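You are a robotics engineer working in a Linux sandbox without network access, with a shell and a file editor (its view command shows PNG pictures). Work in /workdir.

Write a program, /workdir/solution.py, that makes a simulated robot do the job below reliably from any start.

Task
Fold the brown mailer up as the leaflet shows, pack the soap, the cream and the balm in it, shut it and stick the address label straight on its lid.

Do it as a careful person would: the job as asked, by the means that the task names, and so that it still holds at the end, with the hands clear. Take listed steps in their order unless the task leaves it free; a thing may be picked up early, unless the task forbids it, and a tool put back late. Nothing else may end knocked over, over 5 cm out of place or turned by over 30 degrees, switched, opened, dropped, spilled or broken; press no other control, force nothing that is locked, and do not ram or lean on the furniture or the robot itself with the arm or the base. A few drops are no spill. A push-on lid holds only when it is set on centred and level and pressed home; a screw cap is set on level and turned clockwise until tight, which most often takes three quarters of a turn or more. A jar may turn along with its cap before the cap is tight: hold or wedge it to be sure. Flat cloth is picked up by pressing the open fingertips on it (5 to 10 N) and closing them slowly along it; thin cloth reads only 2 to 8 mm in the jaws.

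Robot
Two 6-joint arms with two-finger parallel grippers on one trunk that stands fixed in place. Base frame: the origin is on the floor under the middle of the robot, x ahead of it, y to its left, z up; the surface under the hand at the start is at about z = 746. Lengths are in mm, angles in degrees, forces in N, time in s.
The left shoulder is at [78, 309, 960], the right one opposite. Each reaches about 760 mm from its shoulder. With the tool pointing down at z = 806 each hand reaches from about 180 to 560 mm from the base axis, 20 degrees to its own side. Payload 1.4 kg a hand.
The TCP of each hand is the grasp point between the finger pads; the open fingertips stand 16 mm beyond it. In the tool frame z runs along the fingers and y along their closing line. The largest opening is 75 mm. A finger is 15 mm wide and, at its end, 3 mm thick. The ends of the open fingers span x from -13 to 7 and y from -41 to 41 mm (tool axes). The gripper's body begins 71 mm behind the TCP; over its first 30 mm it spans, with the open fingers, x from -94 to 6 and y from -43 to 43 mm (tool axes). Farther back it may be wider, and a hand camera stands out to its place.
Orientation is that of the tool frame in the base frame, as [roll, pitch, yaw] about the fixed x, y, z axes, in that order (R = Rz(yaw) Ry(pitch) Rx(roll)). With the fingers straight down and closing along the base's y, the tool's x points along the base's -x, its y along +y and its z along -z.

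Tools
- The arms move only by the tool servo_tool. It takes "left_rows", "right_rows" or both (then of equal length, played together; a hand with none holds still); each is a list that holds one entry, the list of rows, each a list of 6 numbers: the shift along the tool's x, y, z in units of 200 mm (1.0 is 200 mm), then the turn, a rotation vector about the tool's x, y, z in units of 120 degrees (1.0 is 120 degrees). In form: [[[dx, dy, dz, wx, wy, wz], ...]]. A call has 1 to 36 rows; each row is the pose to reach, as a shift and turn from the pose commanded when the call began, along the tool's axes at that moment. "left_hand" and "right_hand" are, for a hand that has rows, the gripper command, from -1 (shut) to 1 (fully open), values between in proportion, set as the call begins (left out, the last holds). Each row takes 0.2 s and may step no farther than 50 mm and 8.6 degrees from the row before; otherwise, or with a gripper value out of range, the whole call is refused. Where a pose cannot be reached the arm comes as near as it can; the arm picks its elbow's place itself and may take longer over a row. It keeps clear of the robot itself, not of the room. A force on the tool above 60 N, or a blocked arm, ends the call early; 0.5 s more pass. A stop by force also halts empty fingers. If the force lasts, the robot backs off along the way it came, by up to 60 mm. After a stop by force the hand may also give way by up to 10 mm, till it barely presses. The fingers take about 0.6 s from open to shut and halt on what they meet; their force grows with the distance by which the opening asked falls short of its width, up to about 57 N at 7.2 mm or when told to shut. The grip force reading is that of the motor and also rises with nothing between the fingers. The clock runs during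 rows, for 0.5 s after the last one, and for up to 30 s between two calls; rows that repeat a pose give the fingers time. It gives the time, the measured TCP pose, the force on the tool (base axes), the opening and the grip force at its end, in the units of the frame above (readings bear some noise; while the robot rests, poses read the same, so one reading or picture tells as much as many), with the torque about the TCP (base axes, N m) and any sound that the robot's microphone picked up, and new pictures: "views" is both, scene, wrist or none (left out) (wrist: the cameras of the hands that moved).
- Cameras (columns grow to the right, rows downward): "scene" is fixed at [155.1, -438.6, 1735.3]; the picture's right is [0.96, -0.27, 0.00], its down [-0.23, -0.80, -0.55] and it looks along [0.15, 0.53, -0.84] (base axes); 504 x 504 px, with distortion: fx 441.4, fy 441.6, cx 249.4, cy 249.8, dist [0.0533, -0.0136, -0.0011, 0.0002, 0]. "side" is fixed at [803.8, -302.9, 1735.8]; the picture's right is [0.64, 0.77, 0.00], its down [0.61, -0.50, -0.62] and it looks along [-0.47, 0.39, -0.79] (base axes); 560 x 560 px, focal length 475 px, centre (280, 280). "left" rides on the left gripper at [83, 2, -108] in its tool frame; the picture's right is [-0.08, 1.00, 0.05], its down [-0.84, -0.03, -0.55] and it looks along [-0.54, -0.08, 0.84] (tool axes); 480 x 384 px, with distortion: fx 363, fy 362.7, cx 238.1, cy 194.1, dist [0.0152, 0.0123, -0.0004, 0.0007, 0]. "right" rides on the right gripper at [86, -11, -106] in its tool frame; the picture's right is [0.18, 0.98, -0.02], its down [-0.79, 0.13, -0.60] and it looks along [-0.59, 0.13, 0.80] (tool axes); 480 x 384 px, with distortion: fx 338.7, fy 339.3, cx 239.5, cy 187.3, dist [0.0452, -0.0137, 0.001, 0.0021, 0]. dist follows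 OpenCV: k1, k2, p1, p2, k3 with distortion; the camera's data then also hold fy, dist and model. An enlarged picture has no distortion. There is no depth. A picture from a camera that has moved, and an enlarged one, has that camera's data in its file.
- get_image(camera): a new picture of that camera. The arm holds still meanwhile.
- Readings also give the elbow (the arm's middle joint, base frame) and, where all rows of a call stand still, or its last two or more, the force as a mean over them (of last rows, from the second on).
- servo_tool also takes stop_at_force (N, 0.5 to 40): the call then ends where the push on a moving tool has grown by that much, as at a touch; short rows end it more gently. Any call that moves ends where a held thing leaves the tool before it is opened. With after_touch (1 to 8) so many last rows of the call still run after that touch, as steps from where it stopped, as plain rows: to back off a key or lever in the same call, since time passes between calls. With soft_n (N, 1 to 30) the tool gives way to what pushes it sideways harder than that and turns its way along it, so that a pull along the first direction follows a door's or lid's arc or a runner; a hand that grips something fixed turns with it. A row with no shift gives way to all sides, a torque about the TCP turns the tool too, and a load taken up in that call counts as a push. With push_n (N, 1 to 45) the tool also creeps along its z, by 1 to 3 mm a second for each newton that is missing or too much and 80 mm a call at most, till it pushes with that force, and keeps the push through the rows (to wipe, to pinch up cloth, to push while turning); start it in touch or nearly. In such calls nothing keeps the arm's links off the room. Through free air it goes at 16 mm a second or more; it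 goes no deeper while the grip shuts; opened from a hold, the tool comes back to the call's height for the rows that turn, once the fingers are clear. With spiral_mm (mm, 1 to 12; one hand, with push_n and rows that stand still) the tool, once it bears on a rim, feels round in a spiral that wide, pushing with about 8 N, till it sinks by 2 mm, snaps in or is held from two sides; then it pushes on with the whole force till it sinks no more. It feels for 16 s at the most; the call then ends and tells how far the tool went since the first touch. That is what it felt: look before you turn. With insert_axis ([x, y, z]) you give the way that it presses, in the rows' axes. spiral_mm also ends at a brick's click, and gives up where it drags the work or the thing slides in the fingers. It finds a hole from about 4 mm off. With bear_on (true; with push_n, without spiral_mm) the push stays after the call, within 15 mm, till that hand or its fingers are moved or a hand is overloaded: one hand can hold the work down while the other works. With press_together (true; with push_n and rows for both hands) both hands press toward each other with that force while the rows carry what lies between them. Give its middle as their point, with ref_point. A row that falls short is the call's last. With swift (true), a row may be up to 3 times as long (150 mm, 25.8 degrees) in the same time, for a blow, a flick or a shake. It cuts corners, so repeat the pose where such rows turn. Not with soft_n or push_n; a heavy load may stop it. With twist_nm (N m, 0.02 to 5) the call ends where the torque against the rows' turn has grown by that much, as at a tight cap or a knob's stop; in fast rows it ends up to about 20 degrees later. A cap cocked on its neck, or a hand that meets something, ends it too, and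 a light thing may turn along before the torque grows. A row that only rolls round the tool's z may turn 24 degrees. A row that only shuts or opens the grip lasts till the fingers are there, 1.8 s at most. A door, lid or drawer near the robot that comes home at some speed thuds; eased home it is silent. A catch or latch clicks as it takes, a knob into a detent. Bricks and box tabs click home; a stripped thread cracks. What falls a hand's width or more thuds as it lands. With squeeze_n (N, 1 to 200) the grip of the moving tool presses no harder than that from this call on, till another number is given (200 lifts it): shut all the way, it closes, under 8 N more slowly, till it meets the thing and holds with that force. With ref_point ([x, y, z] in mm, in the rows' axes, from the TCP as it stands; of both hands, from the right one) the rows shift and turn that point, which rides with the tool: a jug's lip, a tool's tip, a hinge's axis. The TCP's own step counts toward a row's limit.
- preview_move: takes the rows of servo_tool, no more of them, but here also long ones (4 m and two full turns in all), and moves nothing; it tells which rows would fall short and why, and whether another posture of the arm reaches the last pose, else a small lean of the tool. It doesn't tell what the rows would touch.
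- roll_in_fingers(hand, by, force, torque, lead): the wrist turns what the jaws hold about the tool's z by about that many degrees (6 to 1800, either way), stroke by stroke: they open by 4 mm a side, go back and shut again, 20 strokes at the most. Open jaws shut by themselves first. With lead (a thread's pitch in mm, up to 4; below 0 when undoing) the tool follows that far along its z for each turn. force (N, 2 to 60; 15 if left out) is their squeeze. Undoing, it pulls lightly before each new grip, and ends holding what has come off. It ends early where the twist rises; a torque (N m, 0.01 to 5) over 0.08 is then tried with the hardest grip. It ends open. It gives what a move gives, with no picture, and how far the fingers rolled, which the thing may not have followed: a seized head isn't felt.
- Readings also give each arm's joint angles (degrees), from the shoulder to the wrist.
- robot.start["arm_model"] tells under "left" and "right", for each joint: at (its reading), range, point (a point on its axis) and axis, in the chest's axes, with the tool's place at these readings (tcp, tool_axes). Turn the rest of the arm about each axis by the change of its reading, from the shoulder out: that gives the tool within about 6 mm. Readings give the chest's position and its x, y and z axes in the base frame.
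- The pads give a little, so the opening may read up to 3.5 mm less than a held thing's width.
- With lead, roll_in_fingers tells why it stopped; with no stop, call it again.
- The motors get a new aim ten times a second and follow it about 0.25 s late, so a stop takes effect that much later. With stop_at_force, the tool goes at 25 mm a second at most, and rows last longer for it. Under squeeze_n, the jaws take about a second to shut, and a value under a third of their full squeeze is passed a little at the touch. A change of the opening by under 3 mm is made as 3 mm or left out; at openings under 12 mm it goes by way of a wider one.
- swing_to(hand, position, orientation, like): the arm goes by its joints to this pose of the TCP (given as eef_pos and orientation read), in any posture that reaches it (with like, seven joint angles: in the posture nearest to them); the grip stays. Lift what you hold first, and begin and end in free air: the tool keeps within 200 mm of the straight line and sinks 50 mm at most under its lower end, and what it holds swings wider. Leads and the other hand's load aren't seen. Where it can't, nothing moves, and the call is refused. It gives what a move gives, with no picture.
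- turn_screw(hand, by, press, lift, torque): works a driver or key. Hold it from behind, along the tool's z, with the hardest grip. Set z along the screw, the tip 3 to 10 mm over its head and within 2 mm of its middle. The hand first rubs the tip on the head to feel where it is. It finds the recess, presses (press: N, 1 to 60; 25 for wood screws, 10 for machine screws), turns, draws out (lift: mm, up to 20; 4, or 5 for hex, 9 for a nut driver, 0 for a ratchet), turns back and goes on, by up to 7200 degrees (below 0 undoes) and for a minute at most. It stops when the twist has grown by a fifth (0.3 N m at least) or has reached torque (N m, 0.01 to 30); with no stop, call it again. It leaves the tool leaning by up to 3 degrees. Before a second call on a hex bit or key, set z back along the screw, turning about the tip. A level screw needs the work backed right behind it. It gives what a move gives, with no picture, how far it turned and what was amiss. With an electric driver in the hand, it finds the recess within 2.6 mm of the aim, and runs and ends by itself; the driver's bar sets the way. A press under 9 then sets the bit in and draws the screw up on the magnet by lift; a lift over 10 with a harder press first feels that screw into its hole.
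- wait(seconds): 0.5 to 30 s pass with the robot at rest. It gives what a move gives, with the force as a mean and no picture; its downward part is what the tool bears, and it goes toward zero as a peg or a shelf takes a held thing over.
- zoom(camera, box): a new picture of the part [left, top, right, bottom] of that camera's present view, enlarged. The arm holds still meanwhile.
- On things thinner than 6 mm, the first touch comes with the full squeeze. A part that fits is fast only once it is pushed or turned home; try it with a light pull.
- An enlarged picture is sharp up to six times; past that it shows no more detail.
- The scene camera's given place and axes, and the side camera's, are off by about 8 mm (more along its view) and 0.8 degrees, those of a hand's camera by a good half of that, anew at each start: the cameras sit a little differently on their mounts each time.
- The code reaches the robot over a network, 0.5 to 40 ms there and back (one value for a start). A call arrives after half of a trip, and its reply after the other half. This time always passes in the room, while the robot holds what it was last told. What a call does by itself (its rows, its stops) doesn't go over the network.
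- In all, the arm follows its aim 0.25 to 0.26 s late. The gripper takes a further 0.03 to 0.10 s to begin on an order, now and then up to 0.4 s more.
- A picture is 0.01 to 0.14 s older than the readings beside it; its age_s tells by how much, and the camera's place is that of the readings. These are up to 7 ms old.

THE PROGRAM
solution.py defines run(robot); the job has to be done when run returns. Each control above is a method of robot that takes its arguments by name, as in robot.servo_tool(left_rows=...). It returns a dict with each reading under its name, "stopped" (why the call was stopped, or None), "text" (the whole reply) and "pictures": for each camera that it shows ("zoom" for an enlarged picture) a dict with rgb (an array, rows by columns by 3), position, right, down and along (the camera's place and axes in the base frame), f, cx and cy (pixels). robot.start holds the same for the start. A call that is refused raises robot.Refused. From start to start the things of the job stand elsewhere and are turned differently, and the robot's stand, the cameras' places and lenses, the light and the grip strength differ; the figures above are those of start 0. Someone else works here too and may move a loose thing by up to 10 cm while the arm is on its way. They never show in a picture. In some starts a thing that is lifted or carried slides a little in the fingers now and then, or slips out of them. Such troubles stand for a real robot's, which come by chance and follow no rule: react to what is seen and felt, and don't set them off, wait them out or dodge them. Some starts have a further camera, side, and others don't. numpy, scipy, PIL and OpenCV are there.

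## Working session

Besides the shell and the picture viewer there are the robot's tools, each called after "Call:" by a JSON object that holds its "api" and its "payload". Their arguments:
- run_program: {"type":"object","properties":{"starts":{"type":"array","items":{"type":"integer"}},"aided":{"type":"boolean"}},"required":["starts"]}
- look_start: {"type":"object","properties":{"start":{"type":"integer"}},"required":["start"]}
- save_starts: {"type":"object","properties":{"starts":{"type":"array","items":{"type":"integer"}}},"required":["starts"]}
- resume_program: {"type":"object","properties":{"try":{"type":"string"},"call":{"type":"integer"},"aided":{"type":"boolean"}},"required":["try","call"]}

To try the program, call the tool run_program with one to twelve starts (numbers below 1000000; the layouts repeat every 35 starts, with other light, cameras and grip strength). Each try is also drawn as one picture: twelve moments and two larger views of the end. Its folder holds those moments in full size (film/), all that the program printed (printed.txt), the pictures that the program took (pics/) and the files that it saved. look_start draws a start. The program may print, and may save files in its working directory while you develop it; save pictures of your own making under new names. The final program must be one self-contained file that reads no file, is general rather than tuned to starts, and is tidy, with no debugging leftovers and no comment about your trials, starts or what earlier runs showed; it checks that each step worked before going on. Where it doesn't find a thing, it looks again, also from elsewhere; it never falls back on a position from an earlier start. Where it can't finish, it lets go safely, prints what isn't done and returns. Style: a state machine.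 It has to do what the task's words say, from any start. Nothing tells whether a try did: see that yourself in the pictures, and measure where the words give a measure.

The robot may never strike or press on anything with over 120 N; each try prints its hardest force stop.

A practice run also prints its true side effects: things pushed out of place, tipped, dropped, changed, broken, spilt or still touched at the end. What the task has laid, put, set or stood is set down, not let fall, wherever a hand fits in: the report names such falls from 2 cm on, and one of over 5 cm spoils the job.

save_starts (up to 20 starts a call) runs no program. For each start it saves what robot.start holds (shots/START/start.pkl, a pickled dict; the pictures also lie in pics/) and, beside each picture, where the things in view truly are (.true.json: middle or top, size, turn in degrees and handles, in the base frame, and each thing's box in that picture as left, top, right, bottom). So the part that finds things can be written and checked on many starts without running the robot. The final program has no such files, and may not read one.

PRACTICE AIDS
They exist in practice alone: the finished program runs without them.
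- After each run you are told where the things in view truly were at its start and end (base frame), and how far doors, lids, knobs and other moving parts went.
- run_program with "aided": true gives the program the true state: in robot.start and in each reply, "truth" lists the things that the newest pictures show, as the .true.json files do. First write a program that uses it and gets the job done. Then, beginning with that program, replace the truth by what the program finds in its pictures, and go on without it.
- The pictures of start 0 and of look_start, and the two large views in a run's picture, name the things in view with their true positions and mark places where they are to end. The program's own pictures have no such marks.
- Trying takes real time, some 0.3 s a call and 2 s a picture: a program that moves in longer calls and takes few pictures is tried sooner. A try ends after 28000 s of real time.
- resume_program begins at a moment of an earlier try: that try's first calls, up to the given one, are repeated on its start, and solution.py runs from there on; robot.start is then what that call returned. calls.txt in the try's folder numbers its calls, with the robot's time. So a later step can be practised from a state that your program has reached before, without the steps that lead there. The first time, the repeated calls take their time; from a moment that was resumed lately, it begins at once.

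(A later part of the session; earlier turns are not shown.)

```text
truly, parts that move: brown mailer right outer wall turns from 90 (shut) to 0 (open) degrees: -0 at the start, -0.1 to 3.8 on the way, 0.2 at the end; brown mailer right wall top turns from 90 (shut) to 0 (open) degrees: 0 at the start, -0.4 to 1.4 on the way, 1.1 at the end; brown mailer right front ear turns from 90 (shut) to 0 (open) degrees: -0 at the start, -41.2 to 0.7 on the way, -11.9 at the end; brown mailer right back ear turns from 90 (shut) to 0 (open) degrees: 0 at the start, -31.6 to 0 on the way, -11.3 at the end; brown mailer right inner wall turns from 90 (shut) to 0 (open) degrees: 0 at the start, 0 to 1.1 on the way, 1 at the end; brown mailer front wall turns from 90 (shut) to 0 (open) degrees: 0 at the start, -0.1 to 152.2 on the way, 90 at the end; brown mailer back wall turns from 90 (shut) to 0 (open) degrees: -0 at the start, -0.3 to 149.3 on the way, 84.2 at the end; brown mailer right lid wing turns from 90 (shut) to 0 (open) degrees: 0 at the start, 0 to 0 on the way, 0 at the end
roll left: the tabs of the left wall did not click home
roll left: the left hand has no room for its move
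roll left: the left hand has no room for its move
roll left: the left hand has no room for its move
roll left: the left hand has no room for its move
roll left: the left hand has no room for its move

start 231: the program ran to its end; ended at 1031 s after 536 calls; force stops 0; side effects: none; picture: runs/098_start231/film.png
truly, at the start (base frame, mm): brown mailer middle [341.0, -44.0, 749.0], turned -73.0 degrees; soap middle [438.0, 287.0, 762.0], turned -42.0 degrees; brown mailer inside top [344.0, -43.0, 751.0], turned -73.0 degrees; cream middle [535.0, 329.0, 762.0], turned 165.0 degrees; balm middle [588.0, 405.0, 762.0], turned -63.0 degrees; address label middle [322.0, -402.0, 823.0], turned -94.0 degrees; brown mailer front wall middle [257.0, -70.0, 749.0], turned to 0.0 degrees (shut 90.0, open 0.0); brown mailer right front ear middle [293.0, -184.0, 749.0], turned to -0.0 degrees (shut 90.0, open 0.0); brown mailer right outer wall middle [378.0, -169.0, 749.0], turned to -0.0 degrees (shut 90.0, open 0.0); brown mailer right wall top middle [389.0, -202.0, 749.0], turned to 0.0 degrees (shut 90.0, open 0.0); brown mailer back wall middle [425.0, -19.0, 749.0], turned to -0.0 degrees (shut 90.0, open 0.0); brown mailer right back ear middle [458.0, -134.0, 749.0], turned to 0.0 degrees (shut 90.0, open 0.0); brown mailer right inner wall middle [398.0, -235.0, 749.0], turned to 0.0 degrees (shut 90.0, open 0.0); brown mailer left front ear middle [223.0, 45.0, 749.0], turned to -0.0 degrees (shut 90.0, open 0.0); brown mailer left outer wall middle [303.0, 80.0, 749.0], turned to -0.0 degrees (shut 90.0, open 0.0); brown mailer left back ear middle [389.0, 95.0, 749.0], turned to 0.0 degrees (shut 90.0, open 0.0)
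truly, at the end (base frame, mm): brown mailer middle [407.0, 20.0, 749.0], turned -88.0 degrees; soap middle [401.0, 17.0, 777.0], turned -87.0 degrees; brown mailer inside top [411.0, 20.0, 751.0], turned -88.0 degrees; cream middle [422.0, 20.0, 759.0], turned 92.0 degrees; balm middle [385.0, 19.0, 760.0], turned -87.0 degrees; address label middle [405.0, 18.0, 812.0], turned -87.0 degrees; label feeder middle [348.0, -404.0, 785.0], turned -94.0 degrees; teal t-shirt middle [266.0, -641.0, 785.0], its own corners (two of the hem, then the upper outer ends) [[257.0, -720.0, 749.0], [254.0, -646.0, 749.0], [363.0, -602.0, 749.0], [178.0, -687.0, 749.0]], the middle of its top edge [287.0, -559.0, 752.0], 19% lying open; right drawer of the table middle [311.0, -348.0, 653.0], slid to 60.1 (shut 0.0, open 310.0); order board middle [524.0, 345.0, 750.0], turned 118.0 degrees; washcloth middle [478.0, -624.0, 769.0], its own corners [[462.0, -671.0, 750.0], [542.0, -590.0, 750.0], [445.0, -600.0, 787.0], [378.0, -684.0, 750.0]], 28% lying open; brown mailer left wall top middle [403.0, 115.0, 813.0], turned to 82.6 degrees (shut 90.0, open 0.0); left drawer of the table middle [369.0, 249.0, 653.0], slid to 61.6 (shut 0.0, open 310.0); brown mailer left front ear middle [372.0, 114.0, 780.0], turned to 89.5 degrees (shut 90.0, open 0.0); brown mailer left outer wall middle [403.0, 119.0, 781.0], turned to 89.6 degrees (shut 90.0, open 0.0); brown mailer left inner wall middle [404.0, 112.0, 782.0], turned to 96.7 degrees (shut 90.0, open 0.0)
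truly, parts that move: brown mailer front wall turns from 90 (shut) to 0 (open) degrees: 0 at the start, 0 to 150.1 on the way, 89.3 at the end; brown mailer right front ear turns from 90 (shut) to 0 (open) degrees: -0 at the start, -35.2 to 159.9 on the way, 89.5 at the end; brown mailer right outer wall turns from 90 (shut) to 0 (open) degrees: -0 at the start, -0 to 90.5 on the way, 89.6 at the end; brown mailer right wall top turns from 90 (shut) to 0 (open) degrees: 0 at the start, 0 to 98.7 on the way, 82 at the end; brown mailer back wall turns from 90 (shut) to 0 (open) degrees: -0 at the start, -1.1 to 149.8 on the way, 91 at the end; brown mailer right back ear turns from 90 (shut) to 0 (open) degrees: 0 at the start, -34.6 to 161.7 on the way, 89.5 at the end; brown mailer right inner wall turns from 90 (shut) to 0 (open) degrees: 0 at the start, -0.2 to 103.9 on the way, 97.3 at the end; brown mailer left front ear turns from 90 (shut) to 0 (open) degrees: -0 at the start, -35.2 to 164 on the way, 89.5 at the end
The mailer is packed, shut and labelled.
```

```bash
cd /workdir && tools/sm 098 && grep -h "gripped\|crack" runs/098_*/notes.txt | cut -c1-120 | head -50
```

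```text
220 | align x3 | lid x4 | label off [2.8 0.5 2.2 0. 0. 0.2 | END rub
221 | 308 pick cream {'heard': 'crack'} | 443 lid: !the left hand has no room for its move <shut_lid,hold_lid> | 505 lost 0.22 | lid x5 | 530 reopen: !the left hand has no room for its move <take_side> | 541 reopen: !the left hand has no room for its move <take_side> | 551 reopen: !the left hand has no room for its move <take_side> | 562 reopen: !the left hand has no room for its move <take_side> | 572 reopen: !the left hand has no room for its move <take_side> | END reopen
222 | align x2 | lid x4 | label off [5.6 0.1 1.4 0. 0. 0.2 | END rub
223 | lid x5 | label off [ 2.6 -0.8 3.4 0. 0. -0.2 | END rub
224 | lid x5 | label off [2.8 0.2 0.9 0. 0. 0.8 | END rub
225 | align x2 | 320 pick cream {'heard': 'crack'} | lid x4 | label off [19.8 -3.9 0.3 0. 0. -0.3 | END rub
226 | lid x5 | label off [ 3.1 -0.3 0.8 0. 0. 1.  | END rub
227 | lid x5 | label off [ 0.9 0.6 1.8 0. 0. -0.2 | END rub
228 | wing right x4 | lid x4 | label off [2.8 0.4 2.1 0. 0. 0.7 | END rub
229 | 306 pick balm {'heard': 'crack'} | lid x4 | label off [3.2 5.6 2. 0. 0. 0.6 | END rub
230 | align x3 | 285 roll left: !the tabs of the left wall did not click home <> | 319 roll left: !the left hand has no room for its move <roll_flap> | 339 roll left: !the left hand has no room for its move <roll_flap> | 360 roll left: !the left hand has no room for its move <roll_flap> | 380 roll left: !the left hand has no room for its move <roll_flap> | 401 roll left: !the left hand has no room for its move <roll_flap> | END roll left
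231 | lid x4 | label off [-2.6 -0.3 -0.2 0. 0. 1.1 | END rub
[127 200s] gripped l at [ 18.7 190.8  27.9] err [-1.1 -6.6 -0.9] F [ 3.9 -2.8 -1.9] w 2.20 TRUE Linner=12 Louter=6 Ltop=
[338 637s] gripped cream l at [300.4 286.   10.9] err [-2.7  2.9 -1.1] F [-0.4 -0.2  0.3] w 28.30 TRUE 
[356 673s] gripped balm l at [248.1 297.1  11.3] err [-0.5 -0.2 -0.7] F [-0.8  0.3  0.8] w 21.80 TRUE 
[373 708s] gripped soap l at [389.1 265.7  11.1] err [-1.   0.3 -0.9] F [-0.9 -0.4  0.3] w 45.90 TRUE 
[395 749s] wing gripped l at [ 54.4 113.3 130. ] err [0.3 0.7 0. ] F [-0.8  0.2  0.1] w 2.20 TRUE 
[430 818s] wing gripped r at [  52.9 -112.1  129.6] err [-0.5  0.6 -0.3] F [-0.6 -0.1  0.3] w 2.20 TRUE box[401, 19, 752
[452 866s] tuck gripped r at [ 50.3 -55.1 201.1] err [-0.5 -0.1 -1.2] F [-1.2 -0.7  0.2] w 2.20 TRUE box[402, 21, 752] y
[469 902s] wing gripped l at [ 18.9  84.8 105.8] err [ 0.6 -0.4 -0.4] F [-1.4  0.9  0.7] w 2.20 TRUE box[402, 21, 751] y
[102 155s] gripped l at [ 21.1 189.3  27.8] err [-0.7 -7.7 -0.6] F [ 2.1 -4.  -0.9] w 2.00 TRUE Linner=10 Ltop=22
[308 582s] !! {'heard': 'crack'}
[308 582s] gripped cream l at [416.7 311.5  10.9] err [-1.8  0.3 -1.1] F [-0.1 -0.3  0.6] w 27.20 TRUE 
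[326 623s] gripped balm l at [469.8 273.    9.5] err [-2.5  0.1 -2.5] F [-2.  -0.8  0.3] w 20.80 TRUE 
[348 666s] gripped soap l at [330.7 348.9  10.5] err [-0.8  0.7 -1.5] F [0.7 0.1 0.5] w 51.00 TRUE 
[371 710s] wing gripped l at [ 53.6 115.  132.5] err [-0.5  2.6  1. ] F [-0.3  0.2 -0.1] w 2.00 TRUE 
[406 775s] wing gripped r at [  54.  -112.6  130.5] err [ 0.1  0.1 -1. ] F [ 1.3 -0.8  0.3] w 2.00 TRUE box[386, 16, 752
[428 820s] tuck gripped r at [ 49.4 -55.5 203.5] err [-0.7 -0.5 -0.2] F [ 0.2 -0.9  0.4] w 2.00 TRUE tuck flap=-2
[455 868s] wing gripped l at [ 19.1  84.7 107.1] err [-0.7  0.8 -0.9] F [-0.8 -0.  -0.1] w 2.00 TRUE Llid wing=94
[121 187s] gripped l at [ 24.4 186.8  28.1] err [-1.5 -9.6  0.2] F [ 2.  -4.1 -2.3] w 2.10 TRUE Linner=11 Louter=8 Ltop=
[330 628s] gripped cream l at [324.1 170.1  11.6] err [ 0.   0.4 -0.4] F [ 0.1 -0.1  0.3] w 30.70 TRUE 
[347 663s] gripped balm l at [296.9  90.   11.1] err [ 0.4  1.2 -0.9] F [-0.5  0.1  0.2] w 22.90 TRUE 
[364 701s] gripped soap l at [389.8 249.4  10.2] err [-0.3  1.1 -1.8] F [ 0.  -0.2  0. ] w 44.50 TRUE 
[386 744s] wing gripped l at [ 56.5 112.8 128.9] err [-0.1  0.1 -2.1] F [-1.4  0.1  0.1] w 2.10 TRUE 
[422 821s] wing gripped r at [  55.2 -112.8  128.4] err [-0.  -0.1 -2.6] F [-0.3 -0.1  0.3] w 2.10 TRUE Rtop=79 box[415,
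[444 867s] tuck gripped r at [ 51.  -35.8 202.4] err [-0.1 -0.8 -1. ] F [-1.2 -0.8  0.1] w 2.10 TRUE 
[461 900s] wing gripped l at [ 18.6  81.5 105.9] err [-0.4 -0.6 -2. ] F [-0.8 -0.1  0.9] w 2.10 TRUE 
[109 165s] gripped l at [ 25.3 187.2  28.3] err [-0.6 -9.2  0.4] F [-5.1 -4.5 -0.8] w 2.00 TRUE Linner=9 Louter=7 Ltop=2
[321 620s] gripped cream l at [333.2 282.6  10.3] err [-0.1  0.8 -1.7] F [-1.  -0.2  1. ] w 30.40 TRUE 
[342 664s] gripped balm l at [263.9 254.   10.3] err [-1.   1.6 -1.7] F [0.5 0.1 0.9] w 19.90 TRUE 
[371 714s] gripped soap l at [404.5 316.   10.3] err [-0.2 -0.1 -1.7] F [1.5 0.1 1.5] w 48.10 TRUE 
[394 760s] wing gripped l at [ 57.4 112.8 129.1] err [ 0.7  0.1 -2.2] F [2.  0.  0.3] w 2.00 TRUE box[418, -36, 757] yaw
[429 826s] wing gripped r at [  54.6 -112.6  129.6] err [ 0.3  0.1 -1.7] F [0.1 0.1 0.2] w 2.00 TRUE box[418, 9, 758] ya
[451 874s] tuck gripped r at [ 55.9 -35.1 200.9] err [ 0.8 -0.1 -2.8] F [ 1.3 -0.   0.6] w 2.00 TRUE 
[468 910s] wing gripped l at [ 19.   84.  107.7] err [-0.5  1.7 -1.1] F [-0.9  0.3  0.6] w 2.00 TRUE 
[99 156s] gripped l at [ 18.7 188.8  28.1] err [-1.1 -8.7 -0.6] F [-0.9 -3.2 -0.3] w 2.20 TRUE Linner=11 Louter=7 Ltop=2
[305 585s] gripped cream l at [286.  267.2   9.3] err [-2.7  0.2 -2.7] F [0.9 0.3 0.1] w 29.60 TRUE 
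[328 628s] gripped balm l at [359.  237.7  11.4] err [-0.7  0.2 -0.6] F [-0.7 -0.3  0.4] w 20.40 TRUE 
[345 661s] gripped soap l at [218.  263.6  10. ] err [-0.7  2.8 -2. ] F [-1.  -0.1  0.5] w 47.70 TRUE 
[368 705s] wing gripped l at [ 57.1 112.1 129.6] err [ 0.1 -0.6 -0.9] F [ 0.4  0.3 -0. ] w 2.20 TRUE 
[407 777s] wing gripped r at [  54.4 -113.4  127.3] err [ 0.5 -0.7 -3.2] F [ 0.4 -0.4  0.1] w 2.20 TRUE box[415, 13, 749
[429 822s] tuck gripped r at [ 50.2 -34.6 201.7] err [ 0.2  0.4 -1.1] F [-0.1 -0.6  0.1] w 2.20 TRUE lid=2
[446 856s] wing gripped l at [ 17.8  83.7 106.1] err [-0.8  0.5 -1.2] F [-0.2 -0.4  1.1] w 2.20 TRUE box[417, 18, 749] y
[121 182s] gripped l at [ 24.9 188.3  28.7] err [ 1.1 -8.3  0.6] F [-0.1 -4.  -0.8] w 2.10 TRUE Linner=11 Ltop=22
[320 616s] !! {'heard': 'crack'}
[320 616s] gripped cream l at [418.9 276.6  11.5] err [-1.9 -0.7 -0.5] F [-1.7 -0.4  0.4] w 23.80 TRUE 
[337 653s] gripped balm l at [502.1 292.4  12.5] err [ 0.8 -2.2  0.5] F [0.7 0.6 0.3] w 21.30 TRUE 
[354 688s] gripped soap l at [322.  268.4  10.8] err [ 0.   1.1 -1.2] F [-1.4 -0.4  0.5] w 48.30 TRUE 
[377 732s] wing gripped l at [ 56.4 112.5 131.1] err [-0.3 -0.2  0.5] F [ 0.9 -0.1  0.8] w 2.10 TRUE box[410, -44, 758] 
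[412 794s] wing gripped r at [  56.4 -113.2  129.6] err [-0.  -0.5 -1. ] F [-0.5 -0.2 -0.1] w 2.10 TRUE box[406, 4, 759]
[434 839s] tuck gripped r at [ 53.  -35.7 200.8] err [-0.9 -0.7 -2.2] F [ 0.7 -0.6  0.8] w 2.10 TRUE 
[451 875s] wing gripped l at [ 19.4  83.1 107.7] err [ 0.3  0.3 -0.1] F [-1.   0.8  0.7] w 2.10 TRUE 
```

```bash
cd /workdir && cat src/c_rig.py
```

```text
from b_fit import *  # DEV


# ---------------------------------------------------------------- the arms
# The work frame has the base's axes, with z = 0 on the table top.

TIP = vec(0, 0, 16)
FRICTION = vec(0.15, 0.39, 0.18, 0.14, 0.24, 0.23)
BACKLASH = 0.13
STIFFNESS = vec(78, 78, 74, 14, 14, 11)
# Errors of an arm: joint zeros, joint scales, sag of the wrist, stand, camera mount.
ERROR_MEAN = np.r_[0, 0.6, 0.4, 0, 0, 0, -0.2, 0, -0.4, 0, -0.2, 0, 0.4, 0.1, 0.2, 0.13,
                   0, 0, 0, 0, -0.9, 0, np.zeros(6)]
ERROR_SIGMA = np.r_[1.2, 1.2, 1.2, 2.5, 2.5, 2.5, 0.3, 0.8, 0.6, 0.7, 0.5, 0.2, 0.3, 0.3, 0.1, 0.1,
                    20, 20, 12, 0.4, 0.5, 1.0, 5, 4, 5, 0.4, 0.4, 0.4]
# Half the thickness of the shut fingers along the tool's z.
FINGER_Z, FINGER_HALF = vec(-63, -53, -12, 16), vec(23.3, 23.3, 6.3, 1.9)


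class Failure(Exception):
    """A step that cannot be finished."""


def tool_pose(tip, pointing, front):
    """Tool pose with the fingertips at tip, the fingers along pointing and the camera toward front."""
    z = unit(np.asarray(pointing, float))
    y = unit(np.cross(z, front))
    return tip_pose(tip, np.c_[np.cross(y, z), y, z])


def tip_pose(tip, r):
    return frame(r, np.asarray(tip, float) - r @ TIP)


def shifted(t, d):
    return frame(t[:3, :3], t[:3, 3] + d)


def backed(t, distance):
    return t @ frame(p=(0, 0, -distance))


def reading(reply, hand):
    turn = Rotation.from_euler("xyz", reply[hand + "_orientation"], degrees=True)
    return frame(turn.as_matrix(), reply[hand + "_eef_pos"])


class Arm:
    """One arm: what it reads, what it was last told, and where its tool truly is."""

    def __init__(self, start, hand, table):
        self.hand, self.chain = hand, Chain(start, hand)
        self.stand = frame(p=(0, 0, -table))
        self.errors = ERROR_MEAN.copy()
        self.aim = reading(start, hand)
        self.mount = inv(self.aim) @ View(start["pictures"][hand]).pose
        self.way, self.push = np.zeros(6), np.zeros(3)
        self.sights, self.outline, self.tint, self.load = [], None, None, []
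        self.q, self.slack = self.chain.at, 0.0
        self.read(start)
        self.wanted = self.q

    def read(self, reply):
        seed = np.array(reply[self.hand + "_joint angles"], float)[JOINTS]
        q = self.chain.solve(reading(reply, self.hand), seed)[0]
        self.slack = np.clip(self.slack + (q[0] - self.q[0]) / BACKLASH, -1, 1)
        self.q = q
        self.opening = reply[self.hand + "_grip_width"]
        self.force = np.array(reply.get(self.hand + "_mean force", reply[self.hand + "_contact_force"]), float)

    def true_pose(self, q, slack, errors=None):
        e = self.errors if errors is None else errors
        tool, points, axes = self.chain.links(q)
        load = (np.cross(apply(tool, vec(-44, 0, -115)) - points[3:5], -0.011 * EZ) * axes[3:5]).sum(1)
        dq = e[:6] + e[6:12] * (q - vec(20, 50, 70, 45, 90, 0)) / 100
        dq[0] -= BACKLASH * slack
        dq[3:5] += e[12:14] * load + e[14:16] * np.tanh(load / 0.1)
        return self.foot(e) @ self.chain.links(q + dq)[0]

    def foot(self, errors):
        """The robot's base frame in the work frame, as this arm finds it."""
        root = self.chain.points[0]
        return self.stand @ frame(rotvec(errors[19:22]), errors[16:19] + root) @ frame(p=-root)

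    @property
    def pose(self):
        return self.true_pose(self.q, self.slack)

    @property
    def tip(self):
        return apply(self.pose, TIP)

    @property
    def goal(self):
        return self.true_pose(self.wanted, self.way[0])

    def eye(self, errors=None):
        e = self.errors if errors is None else errors
        return self.mount @ frame(rotvec(e[25:28]), e[22:25])

    def posture(self, poses):
        """Nearly exact joint readings for many true tool poses, and the places of the arm's joints."""
        foot = self.foot(self.errors)
        q, joints = self.chain.posture(inv(foot) @ np.asarray(poses))
        return q - self.errors[:6], apply(foot, joints)

    def poses(self, postures):
        return self.foot(self.errors) @ self.chain.links(postures + self.errors[:6])[0]

    def lead(self, q, push):
        """How far the joints' commands have to lie ahead for the fingertips to exert this push."""
        tool, points, axes = self.chain.links(q)
        tip = tool[..., None, :3, :3] @ TIP + tool[..., None, :3, 3]
        return np.degrees(np.cross(axes, tip - points) @ push / 1000 / STIFFNESS)

    def lag(self, pose=None):
        """The further push that would bring the fingertips to where they are wanted."""
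        leads = np.stack([self.lead(self.q, axis) for axis in np.eye(3)], 1)
        wanted = self.wanted if pose is None else self.joints(pose, self.slack)
        return np.linalg.lstsq(leads / FRICTION[:, None], (wanted - self.q) / FRICTION, rcond=None)[0]

    def joints(self, pose, slack=0.0):
        exact = self.posture(pose)[0]
        if exact[2] < -50:
            return exact
        q = np.clip(exact, self.chain.low, self.chain.high)
        for _ in range(2):
            q = q + wrap(exact - self.posture(self.true_pose(q, slack))[0])
        return q

    def relaxed(self, pose, margin):
        """The pose, turned about the fingertips as far as it takes to keep the joints off their ends."""
        for _ in range(8):
            q = self.joints(pose)
            if self.chain.margin(q) >= margin:
                break
            inside = np.clip(q, self.chain.low + margin + 1, self.chain.high - margin - 1)
            tip, turn = apply(pose, TIP), self.true_pose(q + 0.6 * (inside - q), 0.0)[:3, :3]
            too_far = q[2] < -50
            pose = tip_pose(tip, rot(unit(np.cross(EZ, self.chain.points[0] - tip)), 4) @ pose[:3, :3] if too_far else turn)
        return pose

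    def rows(self, path, pushes):
        """Rows for true tool poses, led so that the soft joints overcome their friction and exert the pushes."""
        aims = [self.aim]
        for pose, push in zip(path, pushes):
            q = self.joints(pose, self.way[0])
            if -25 < self.chain.margin(q) < 1 or q[2] < -50:
                q = self.joints(self.relaxed(pose, 1), self.way[0])
            if self.chain.margin(q) < -3:
                raise Failure(f"the {self.hand} hand cannot reach its next pose")
            way = np.clip(self.way + (q - self.wanted) / 0.12, -1, 1)
            q[0] += BACKLASH * (way[0] - self.way[0])
            self.wanted, self.way = q, way
            self.push = np.array(push, float)
            lead = FRICTION * way + self.lead(q, self.push)
            aim = self.chain.links(np.clip(q + lead, self.chain.low + 1, self.chain.high - 1))[0]
            step = gap(aims[-1], aim)
            excess = max(np.linalg.norm(step[:3]) / 49.5, np.linalg.norm(step[3:]) / 8.5)
            aims.append(aim if excess <= 1 else blend(aims[-1], aim, 1 / excess))
        back, self.aim = inv(aims.pop(0)), aims[-1]
        return [[float(v) for v in np.r_[d[:3, 3] / 200, logrot(d[:3, :3]) / 120]] for d in (back @ a for a in aims)]

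    def restart(self):
        self.aim, self.wanted, self.way = self.chain.links(self.q)[0], self.q, np.zeros(6)
        self.push = np.zeros(3)

    def view(self, picture):
        """The hand camera's picture, with its true pose and with the fingers masked."""
        view = View(picture)
        view.pose = self.pose @ self.eye()
        for s in (1, -1):
            for rim in ([(7, 16), (-7, 16), (7, -12), (-34, -12)], [(7, -12), (-34, -12), (7, -66), (-96, -50)]):
                corners = [(x, s * (self.opening / 2 + k * np.interp(z - 13 * (z < -20), FINGER_Z, FINGER_HALF)), z)
                           for x, z in rim for k in (0, 1)] + [(7, s * (self.opening / 2 + 23.3), -53)] * (rim[0][1] < 0)
                hull = cv2.convexHull(np.round(view.project(np.array(corners), self.eye())).astype(np.int32))
                cv2.fillConvexPoly(view.free, hull, 0)
        body = [(x, y, z) for x in (7, -96) for y in (-62, 62) for z in (-60, -80)]
        cv2.fillConvexPoly(view.free, cv2.convexHull(view.project(np.array(body), self.eye()).astype(np.int32)), 0)
        view.free = cv2.erode(view.free, np.ones((7, 7) if self.outline else (31, 31)))
        return view

    def trace_fingers(self, views):
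        """Find the outline of the shut fingers in pictures with different backgrounds."""
        view = views[0]
        light = cv2.GaussianBlur(np.median([v.layers[..., 0] for v in views], axis=0), (0, 0), 0.8)
        z = np.r_[np.arange(12, -10, -2.0), np.arange(-16, -48, -3.0)]
        half = np.interp(z, FINGER_Z, FINGER_HALF)
        places = np.vstack([np.c_[0 * z + 6.3, s * half, z] for s in (1, -1)] + [[6.1, 0, 15.6]] * 6)
        outward = np.vstack([np.tile(s * EY, (len(z), 1)) for s in (1, -1)] + [unit(EX + EZ)] * 6)
        px = view.project(places, self.mount)
        across = unit(view.project(places + outward, self.mount) - px)
        shifts = np.stack(np.meshgrid(np.arange(-30, 31), np.arange(-30, 31)), -1).reshape(-1, 1, 2)
        contrast = sample(light, px + shifts + 2 * across) - sample(light, px + shifts - 2 * across)
        px = px + shifts[np.argmax(contrast.sum(1))]
        offsets = np.arange(-9, 9.1, 0.5)
        rise = np.gradient(np.exp(sample(light, px[:, None] + offsets[:, None] * across[:, None])), axis=1)
        offset, _ = peaks(offsets, rise / rise.max(), 8)
        self.outline = (view, places, across, px + offset[:, None] * across)

    def calibrate(self):
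        """Fit the arm's errors to the camera poses that were measured against the blank."""
        def residual(e):
            parts = [root @ gap(seen, inv(place) @ self.true_pose(q, slack, e) @ self.eye(e))
                     for q, slack, place, seen, root in self.sights]
            if self.outline:
                view, places, across, found = self.outline
                parts.append(((view.project(places, self.eye(e)) - found) * across).sum(1) / 3)
            return np.concatenate(parts + [(e - ERROR_MEAN) / ERROR_SIGMA])

        count = 6 * len(self.sights)
        for _ in range(2):
            r = residual(self.errors)
            jac = np.stack([(residual(self.errors + d) - r) / 0.01 for d in 0.01 * np.eye(len(ERROR_MEAN))], 1)
            w = np.ones(len(r))
            for _ in range(8):
                step = -np.linalg.solve(jac.T @ (jac * w[:, None]), jac.T @ (w * r))
                misfit = ((r + jac @ step)[:count].reshape(-1, 6) ** 2).mean(1)
                w[:count] = np.repeat(1 / (1 + misfit / 3), 6)
            self.errors = self.errors + step
        return misfit


def steps_between(a, b, shift, turn):
    d = gap(a, b)
    return max(1, math.ceil(np.linalg.norm(d[:3]) / shift), math.ceil(np.linalg.norm(d[3:]) / turn))


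def through(start, poses, speed):
    """Row poses along straight lines through the given poses, at about speed mm/s."""
    path = []
    for a, b in zip([start] + list(poses), poses):
        n = steps_between(a, b, min(0.2 * speed, 42), 7.0)
        at_tip = frame(p=TIP)
        path += [blend(a @ at_tip, b @ at_tip, (i + 1) / n) @ inv(at_tip) for i in range(n)]
    return path


class Rig:
    """Both arms and the cameras, moved and read in the work frame."""

    def __init__(self, robot):
        self.robot = robot
        start = robot.start
        self.table = start["chest position"][2] - 210
        self.arms = {h: Arm(start, h, self.table) for h in HANDS}
        self.fixed = {c: View(p) for c, p in start["pictures"].items() if c not in HANDS}
        for view in self.fixed.values():
            view.pose = shifted(view.pose, -self.table * EZ)
        self.heard = ""

    def call(self, tool, **args):
        reply = getattr(self.robot, tool)(**args)
        if "left_eef_pos" in reply:
            for arm in self.arms.values():
                arm.read(reply)
        self.heard += " ".join(str(v) for k, v in reply.items() if "sound" in k or "heard" in k)
        trace(self, tool, args, reply)  # TRACE
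        return reply

    def play(self, paths, grips=None, pushes=None, **options):
        """Run row poses for one or both hands, with a push of the fingertips for each row."""
        count = max(len(p) for p in paths.values())
        paths = {h: p + p[-1:] * (count - len(p)) for h, p in paths.items()}
        pushes = {h: list((pushes or {}).get(h, [np.zeros(3)])) for h in paths}
        pushes = {h: p + p[-1:] * (count - len(p)) for h, p in pushes.items()}
        first, shortfalls = 0, 0
        for _ in range(count // 36 + 6):
            part = slice(first, min(first + 36, count))
            args = {h + "_rows": [self.arms[h].rows(p[part], pushes[h][part])] for h, p in paths.items()}
            for h, width in (grips or {}).items():
                args[h + "_hand"] = float(np.clip(width / 37.5 - 1, -1, 1))
            reply = self.call("servo_tool", **args, **options)
            stopped = reply["stopped"] or ""
            short = "".join(str(text) for key, text in reply.items() if "out of reach" in key)
            for h in paths if stopped else ():
                self.arms[h].restart()
            for h in (h for h in HANDS if stopped and h not in paths):
                # A stop commands both hands to where they are, so the idle one has to take up its push again.
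                goal, push = self.arms[h].goal, self.arms[h].push
                self.arms[h].restart()
                if push.any():
                    self.call("servo_tool", **{h + "_rows": [self.arms[h].rows([goal] * 3, [push] * 3)]})
            # Card that springs away from the fingers counts as lost; whoever carries checks the grip.
            blocked = stopped and "left the tool" not in stopped
            for h in paths if blocked or short else ():
                self.settle(h, reply)
            shortfalls += bool(short)
            if blocked or shortfalls > 1:
                break
            if stopped or short:
                row = re.search(r"row (\d+)", stopped or short)
                first = min(first + int(row[1]), part.stop) - 1 if row else part.stop - 1
                continue
            for h in paths:
                if abs(self.arms[h].way[0]) == 1:
                    self.arms[h].slack = self.arms[h].way[0]
            first = part.stop
            if first == count:
                return
        raise Failure(f"a move of the {' and '.join(paths)} hand ended early")

    def settle(self, hand, reply):
        """After a call that ended early, command the hand to where it is."""
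        self.arms[hand].restart()
        try:
            self.call("swing_to", hand=hand, position=list(reply[hand + "_eef_pos"]),
                      orientation=list(reply[hand + "_orientation"]))
        except self.robot.Refused:
            pass

    def line(self, hand, poses, speed=100, grip=None, push=(0, 0, 0), **options):
        path = through(self.arms[hand].goal, poses, speed)
        self.play({hand: path}, None if grip is None else {hand: grip}, {hand: [vec(*push)]}, **options)

    def press(self, hand, push, rows=3):
        arm = self.arms[hand]
        self.play({hand: [arm.goal] * rows}, None, {hand: np.linspace(arm.push, push, rows + 1)[1:]})

    def grip(self, hand, width, rows=3, **options):
        self.play({hand: [self.arms[hand].goal] * rows}, {hand: width}, **options)

    def sweep(self, hand, a, b):
        """Row poses from a to b: the fingertips go straight while the wrist turns the way its joints allow."""
        arm = self.arms[hand]
        qa, qb = arm.joints(a), arm.joints(b)
        pa, pb = apply(a, TIP), apply(b, TIP)
        n = steps_between(a, b, 40, 7.0)
        for _ in range(30):
            path = [tip_pose(pa + s * (pb - pa), arm.true_pose(qa + s * (qb - qa), 0.0)[:3, :3])
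                    for s in np.arange(1, n + 1) / n]
            if arm.chain.margin(arm.posture(path)[0]).min() < 1:
                path = [arm.true_pose(qa + s * (qb - qa), 0.0) for s in np.arange(1, n + 1) / n]
            if all(steps_between(p, q, 44, 7.6) == 1 for p, q in zip([a] + path, path)):
                break
            n += 1 + n // 10
        return path

    def picture(self, camera):
        picture = self.call("get_image", camera=camera)["pictures"][camera]
        if camera in HANDS:
            return self.arms[camera].view(picture)
        view = View(picture)
        view.pose = self.fixed[camera].pose
        return view

    def close_up(self, camera, points):
        """An enlarged picture from a fixed camera that takes in these points."""
        whole = self.fixed[camera]
        px = whole.project(points, whole.pose)
        size = np.array(whole.rgb.shape[1::-1])
        half = np.clip(0.5 * np.ptp(px, axis=0).max() + 6, size.min() / 12, size.min() / 2)
        middle = np.clip(0.5 * (px.min(0) + px.max(0)), half, size - half)
        box = [int(round(v)) for v in np.r_[middle - half, middle + half]]
        view = View(self.call("zoom", camera=camera, box=box)["pictures"]["zoom"])
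        view.pose = whole.pose
        return view
```

```bash
cd /workdir && ls runs | grep -E "^(07[5-9]|09[4-7])" | tr '\n' ' '; for d in runs/07[5-9]_start117; do echo "== $d"; grep -v "CHECK\|look\|found" $d/notes.txt | cut -c1-260 | tail -28; done
```

```text
075_start117 076_start117 077_start117 077_start140 077_start143 077_start160 077_start162 077_start168 078_start117 078_start140 078_start143 078_start168 079_start117 094_start117 094_start140 094_start206 094_start210 095_start117 095_start206 095_start210 096_start117 096_start206 096_start210 097_start206 097_start210 == runs/075_start117
[467 840s] swing 110 47 [-0.5  0.8 -1. ] -1.6 r at [-21.2  -1.2 115.2] err [-0.3 -1.2  3.3] F [-2.2 -1.9  5.4] w 47.40 TRUE lid=44
[468 842s] swing 113 53 [ 0.6  2.3 -2.7] -0.8 r at [-27.8  -0.1  97.6] err [-3.6 -0.1 -4.3] F [-2.7 -0.5  2.3] w 47.30 TRUE box[391, 40, 748] yaw0 tilt0 lid=57 tuck flap=105
[469 843s] swing 113 58 [ 0.4  1.5 -1.8] -0.8 r at [-28.7   0.   94.6] err [-2.3  0.  -0.1] F [-3.8 -1.8  7.7] w 47.10 TRUE front=91 lid=59
[470 844s] swing 113 63 [ 1.3  2.1 -2.5] -0.3 r at [-30.6   1.3  87. ] err [-1.4  1.3 -0.4] F [-4.3 -0.4  3.9] w 47.30 TRUE box[392, 41, 748] yaw0 tilt0 lid=62 tuck flap=106
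[471 845s] swing 100 67 [ 1.8  2.2 -2.9] 0.2 r at [-32.4   1.9  84.1] err [0.9 1.9 0.6] F [-2.8 -2.1  4.3] w 47.30 TRUE lid=64
[472 845s] swing 100 71 [ 2.1  2.4 -3.5] 0.5 r at [-38.5   3.5  78.9] err [-2.2  3.5 -1.9] F [-3.1 -0.3  2.1] w 47.10 TRUE lid=70 tuck flap=103
[473 846s] swing 100 76 [ 1.4  1.  -2.6] 1.1 r at [-43.4   2.9  74. ] err [-3.4  2.9 -3.9] F [-1.9 -0.5  2.3] w 47.30 TRUE lid=77 tuck flap=100
[474 847s] swing 100 83 [ 0.  -1.4  0.1] 1.6 r at [-45.9   1.9  71.1] err [-3.1  1.9 -2.2] F [-1.2  1.1  1. ] w 47.10 TRUE box[392, 40, 748] yaw0 tilt0 lid=82 tuck flap=96
[475 848s] pressed r at [-47.5  -0.3  60.5] err [-4.2 -0.3 -4.6] F [-1.7 -0.1  4.6] w 47.10 TRUE box[391, 38, 748] yaw0 tilt0 lid=92 tuck flap=88
[475 848s] crack TRUE lid=92 tuck flap=88
[476 849s] pressed r at [-48.2  -1.8  57.4] err [-5.  -1.8 -4.2] F [-2.4 -0.9 11.5] w 47.30 TRUE 
[476 849s] crack TRUE lid=92 tuck flap=88
[480 868s] off r at [-44.7   0.7 131.7] err [-1.5  0.7  0.1] F [ 0.2  0.6 -1.2] w 47.10 TRUE 
[480 868s] TRUE lid=92 tuck flap=88
[487 882s] label plan (1, 20) 60 50 0 0.28
[489 887s] label pinched r at [  74.2 -472.2   88.4] err [-1.9  0.1 -2. ] F [ 0.7 -1.3 -0.8] w 0.20 TRUE 
[491 894s] over lid r at [-11.6   0.1 180. ] err [-1.3  0.1 -1.3] F [-1.9 -6.4 -0.2] w 0.20 TRUE 
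[491 894s] [409.0, 39.0, 890.0] -90.0 52 [847.0, 933.0]
[492 896s] touched r at [-12.    0.7 135.5] err [-1.8  0.7  0.3] F [ 0.  -0.3  0.3] w 0.20 TRUE 
[492 896s] [412.0, 38.0, 847.0] -91.0 47 [807.0, 888.0]
[493 899s] laid r at [-40.2  -0.5  83.3] err [ 0.8 -0.5  0.3] F [0.4 0.9 0.4] w 0.20 TRUE box[390, 38, 748] yaw0 tilt0
[493 899s] [397.0, 36.0, 823.0] -91.0 2 [811.0, 836.0]
[495 899s] plan left ['180/11/-144'] [0.3]
[499 908s] released r at [-64.9   0.2  86.6] err [ 0.7  0.2 -0.1] F [0.3 2.3 0.1] w 20.20 TRUE box[389, 38, 748] yaw0 tilt0
[499 908s] [392.0, 36.0, 811.0] -91.0 2 [808.0, 813.0]
[505 918s] plan left ['180/14/180', '180/14/180', '180/14/180', '180/14/180', '180/14/180', '180/7/180', '-180/0/180', '0/14/180'] [0.3 0.3 0.3 0.3 0.3 0.3 0.4 0.5]
[521 943s] [392.0, 36.0, 810.0] -91.0 2 [808.0, 813.0] [388.0, 38.0, 748.0] -90.0 0 [746.0, 749.0] TRUE box[388, 38, 748] yaw0 tilt0 lid=91
[525 950s] wall 817 cpu 27
== runs/076_start117
[331 573s] choose left (180, 20, 0) [0.]
[338 584s] !! {'heard': 'crack'}
[338 584s] course 49.00 28.6/6 28.6/6 28.6/6 28.6/6 28.6/6 26.4/7crack
[352 626s] squeeze 4 26.4/6 25.8/7 26.5/4 26.4/3 25.7/7 26.4/4 26.2/4
[366 670s] squeeze 7 25.5/8 25.7/6 24.8/8 19.2/5 19.2/6 18.9/6 18.9/6
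[380 705s] squeeze 10 18.4/11 18.4/12 18.5/8 18.4/12 18.4/11 18.5/8 18.4/11
[385 713s] choose left (180, 20, 0) [0.]
[392 723s] course 42.20 21.6/9 21.6/8 21.6/8 21.6/9 21.6/9 21.6/8
[402 753s] !! {'heard': 'crack'}
[406 765s] squeeze 4 22.1/3 21.8/8 22.1/3 21.9/4 18.7/4crack 17.5/6 16.8/4
[420 808s] squeeze 7 16.7/10 16.5/11 16.7/7 16.7/6 16.3/5 16.0/5 16.0/6
[434 842s] squeeze 10 15.3/10 15.5/7 15.3/11 15.1/13 15.5/8 15.3/10 15.1/14
[437 846s] wall 295 cpu 2
== runs/077_start117
[30 41s] sight right 120 0.99 [-0.7 -0.2  1.3 -0.1  0.3 -0. ]
[32 43s] sight right 71 0.95 [ 1.8 -1.2  1.7  0.5  0.7  0.2]
[32 43s] calibrated right [0.4 0.2 0.5 1.5 0.2 0.3 0.3 0.3 1.5 0.4 0.6 0.7 0.4] [ -0.2   1.   -0.1   1.3   1.   -2.5  -0.4  -0.   -0.3  -0.2  -0.1   0.    0.5   0.1   0.1   0.2  -2.6 -10.1   2.6  -0.   -0.8  -0.2  -0.1  -3.1   2.6  -0.2  -0.3  -0.2]
[39 56s] sight left 142 0.90 [-10.3 -21.    7.2  -1.9  -1.1   0.6]
[41 59s] sight left 139 0.95 [-1.5 -1.3 -1.3  0.4 -0.2 -0.3]
[43 61s] sight left 121 0.89 [-0.5  1.8  0.2  0.1  0.1  0.2]
[45 65s] sight left 120 0.95 [ 0.1 -0.4 -0.4 -0.2  0.2 -0.3]
[47 68s] sight left 156 0.93 [ 1.4  0.5  0.1 -0.4 -0.  -0.1]
[49 71s] sight left 29 0.78 [ 1.7  0.7  2.4 -0.1  0.7 -0. ]
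[49 71s] sight left 28 0.78 [ 1.5  1.9  2.8 -0.6  0.7 -0. ]
[51 73s] sight left 158 0.96 [-2.  -1.7  1.1  0.2  0.   0. ]
[53 77s] sight left 126 0.97 [ 1.2 -0.5 -1.3  0.  -0.1  0. ]
[55 78s] sight left 150 0.95 [ 0.2 -0.1 -1.6  0.1 -0.  -0.2]
[57 82s] sight left 128 0.92 [ 0.5  0.6 -0.4  0.   0.1 -0.1]
[59 86s] sight left 100 0.95 [ 2.   2.1 -0.5 -0.1  0.2  0.2]
[61 88s] sight left 113 0.93 [-1.1 -0.3  0.3  0.1  0.2 -0.1]
[63 90s] sight left 71 0.84 [ 1.4 -1.5  2.4  0.5  0.8  0.2]
[63 90s] calibrated left [1.  0.5 0.4 0.4 0.3 1.2 0.4 0.9 0.2 6.1 1.3 1.4] [  0.4   0.9   0.6  -2.3   0.4   1.3   0.    0.5  -0.4  -0.2  -0.4  -0.1   0.4   0.2   0.1   0.1  -7.9 -11.9   3.1  -0.2  -1.3  -0.3  -0.8   1.2   1.2   0.1  -0.2   0. ]
[67 94s] leaflet [823.3 -79.    0. ] -6.00 rear 739.31
[77 108s] choose left (180, 20, 0) [0.]
[88 124s] !! {'heard': 'crack'}
[88 124s] cream [102.0, 31.0, 17.0] (open 0.4) 31.5:0.0 31.1:0.4(up0 t0 0.4) 30.8:-0.4 30.4:-0.5crack
[93 131s] choose left (180, 20, 0) [0.]
[120 161s] !! {'heard': 'crack'}
[120 161s] balm [73.0, 23.0, 18.0] (open 0.4) 24.0:-0.2 23.6:0.2 23.3:-0.3 22.9:0.2 22.6:-1.0 22.2:0.4(up0 t0 0.4) 21.9:0.0 21.5:0.3(up25 t0 0.3) 21.2:0.6 20.8:1.0 20.5:-1.5crack
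[125 169s] choose left (180, 20, 0) [0.]
[180 230s] soap [76.0, 45.0, 18.0] (open -0.0) 44.3:0.6(up0 t0 0.6) 44.0:-0.1 43.6:0.3(up0 t0 0.3) 43.3:-0.5 42.9:-0.1 42.6:0.2 42.2:0.5(up0 t0 -0.4) 41.9:-0.2 41.5:0.2 41.2:0.5(up0 t0 0.5) 40.8:-0.3 40.5:0.0 40.1:0.4(up0 t0 0.4) 39.8:-0.4 39.4:-0.1 39.1:0.2 3
[183 234s] wall 238 cpu 15
== runs/078_start117
[26 35s] sight right 151 0.99 [ 0.4 -1.4 -0.4  0.2  0.1  0.1]
[28 37s] sight right 125 0.96 [ 0.9 -1.  -0.   0.1  0.2 -0. ]
[30 41s] sight right 121 1.00 [-0.3 -1.   0.8  0.   0.2  0.1]
[32 43s] sight right 70 0.95 [ 1.9 -1.8  1.2  0.7  0.5  0.2]
[32 43s] calibrated right [0.1 0.5 0.4 8.2 0.3 0.4 0.5 0.6 3.  0.2 0.6 0.8 0.5] [-0.3  1.   0.1  1.3  1.  -2.5 -0.3  0.2 -0.2 -0.2 -0.4  0.   0.5  0.1  0.1  0.1 -2.1 -9.4  2.1  0.  -0.9 -0.2 -0.2 -3.2  2.4 -0.2 -0.3 -0.3]
[39 56s] sight left 141 0.91 [-10.7 -21.4   7.3  -1.9  -1.1   0.6]
[41 58s] sight left 138 0.95 [-2.5 -0.4 -2.6  0.2 -0.3  0.1]
[43 61s] sight left 121 0.88 [-0.8  1.7  0.7  0.1 -0.   0.1]
[45 65s] sight left 120 0.97 [-0.4 -0.   0.  -0.1  0.2 -0.1]
[47 68s] sight left 155 0.93 [ 1.5 -0.5 -0.7 -0.5  0.   0. ]
[49 71s] sight left 26 0.76 [ 1.1  0.3  1.8  0.3  0.7 -0.1]
[49 71s] sight left 26 0.76 [ 1.1  0.3  1.8  0.3  0.7 -0.1]
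[51 73s] sight left 152 0.93 [-0.9 -0.8  0.5  0.2  0.   0. ]
[53 77s] sight left 128 0.98 [ 0.9 -0.4 -1.  -0.2 -0.1 -0.1]
[55 78s] sight left 149 0.94 [ 0.  -0.1 -0.9  0.1  0.  -0.2]
[57 82s] sight left 132 0.94 [ 0.8  0.4  0.1 -0.1 -0.  -0.1]
[59 86s] sight left 100 0.95 [ 3.6  3.4 -2.9 -0.2  0.3  0.2]
[61 87s] sight left 116 0.96 [-1.6 -0.3 -0.1  0.1  0.2 -0.1]
[63 90s] sight left 74 0.86 [ 1.1 -1.3  1.7  0.5  0.4  0.2]
[63 90s] calibrated left [ 0.3  0.4  0.6  0.2  0.3  0.3  0.6  0.9  0.2 20.1  3.6  1.1] [  0.4   0.9   0.8  -2.4   0.4   1.3   0.1   0.4  -0.4  -0.2  -0.2  -0.1   0.3   0.1   0.2   0.2  -7.7 -11.8   3.7  -0.1  -1.3  -0.3  -0.9   1.1   1.3   0.1  -0.1  -0. ]
[67 93s] leaflet [824.4 -62.4   0. ] -7.00 rear 739.31
[77 108s] choose left (180, 20, 0) [0.]
[117 163s] !! {'heard': 'crack'}
[129 177s] cream [102.0, 31.0, 17.0] z5.4 f1 1.9s 30.8 30.8 up4 f2 1.1s 30.3 30.3 up3 f3 1.1s 29.2 29.2 up5 29.8 28.7 29.2 28.4 28.4 28.6 28.6 28.6 28.9 28.7 28.6 23.6crack 3:17.5 4:17.9 5:17.9 6:17.9 7:17.9 8:17.9 10:17.3 12:17.3 15:16.8 20:14.5 30:13.9 50:13
[134 185s] choose left (180, 20, 0) [0.]
[137 192s] !! {'heard': 'crack'}
[186 260s] balm [73.0, 23.0, 18.0] z7.7 f1 2.1s 19.7 19.0crack up3 f2 2.0s 18.2 18.2 up7 f3 2.1s 17.2 17.2 up6 17.2 17.2 17.2 16.7 16.7 16.8 16.7 16.8 16.2 15.8 15.8 15.8 3:15.8 4:15.8 5:15.8 6:15.8 7:15.8 8:15.8 10:15.3 12:15.3 15:15.0 20:15.0 30:12.6 50:11.4
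[189 264s] wall 283 cpu 15
== runs/079_start117
[80 108s] speed 1 0 0.7s:64.9 1.4s:53.0 2.4s:41.0 3.1s:29.1
[85 114s] speed 1 15 1.2s:60.0 2.0s:47.9 2.9s:36.0 3.7s:24.0
[90 119s] speed 4 0 1.0s:62.9 1.7s:50.8 2.5s:38.9 3.2s:27.0
[95 124s] speed 7 0 0.7s:66.0 1.4s:54.1 2.2s:42.0 2.9s:29.9
[98 127s] choose left (180, 20, 0) [0.]
[105 140s] !! {'heard': 'crack'}
[160 202s] cream step 1.2>29.1 1.5>29.8crack 2.3>28.7 1.6>27.7 2.9>26.7 0.4>28.7 2.5>27.7 2.8>25.7 0.2>25.5 0.4>27.5 1.7>25.5 2.8>26.5 0.2>26.5 1.6>24.5 1.9>25.5 2.2>25.5 2.5>24.5 2.8>24.5 2.0>23.5 2.3>24.5
[220 270s] cream near 1.6>23.0 1.0>18.0 0.9>17.9 1.0>17.2 1.8>16.0 1.9>16.0 0.8>16.0 1.0>15.5 1.0>15.5 2.0>15.0 1.0>14.8 1.0>14.8 1.0>15.0 1.0>14.8 1.0>15.0 1.0>15.0 2.0>15.0 1.0>15.0 2.0>15.0 1.0>14.8
[225 277s] choose left (180, 20, 0) [0.]
[229 285s] !! {'heard': 'crack'}
[287 347s] balm step 1.4>21.9crack 2.4>21.9 1.7>21.1 2.0>20.1 2.3>21.1 1.6>20.1 1.9>20.1 2.2>19.0 2.5>20.1 1.7>18.0 2.0>18.0 0.5>17.2 1.8>17.5 1.6>17.3 1.5>17.2 1.8>17.2 2.1>17.2 2.4>17.2 1.7>17.2 2.0>17.2
[347 414s] balm near 2.0>16.8 2.1>16.3 1.0>15.8 1.0>15.5 1.0>15.3 1.0>15.0 1.0>15.1 1.1>15.1 1.1>15.0 1.0>15.1 1.1>15.0 1.0>14.8 2.0>14.8 2.0>14.8 1.0>14.8 1.0>14.8 1.0>14.8 0.0>14.8 1.0>14.6 1.0>14.8
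[350 418s] wall 269 cpu 3
```

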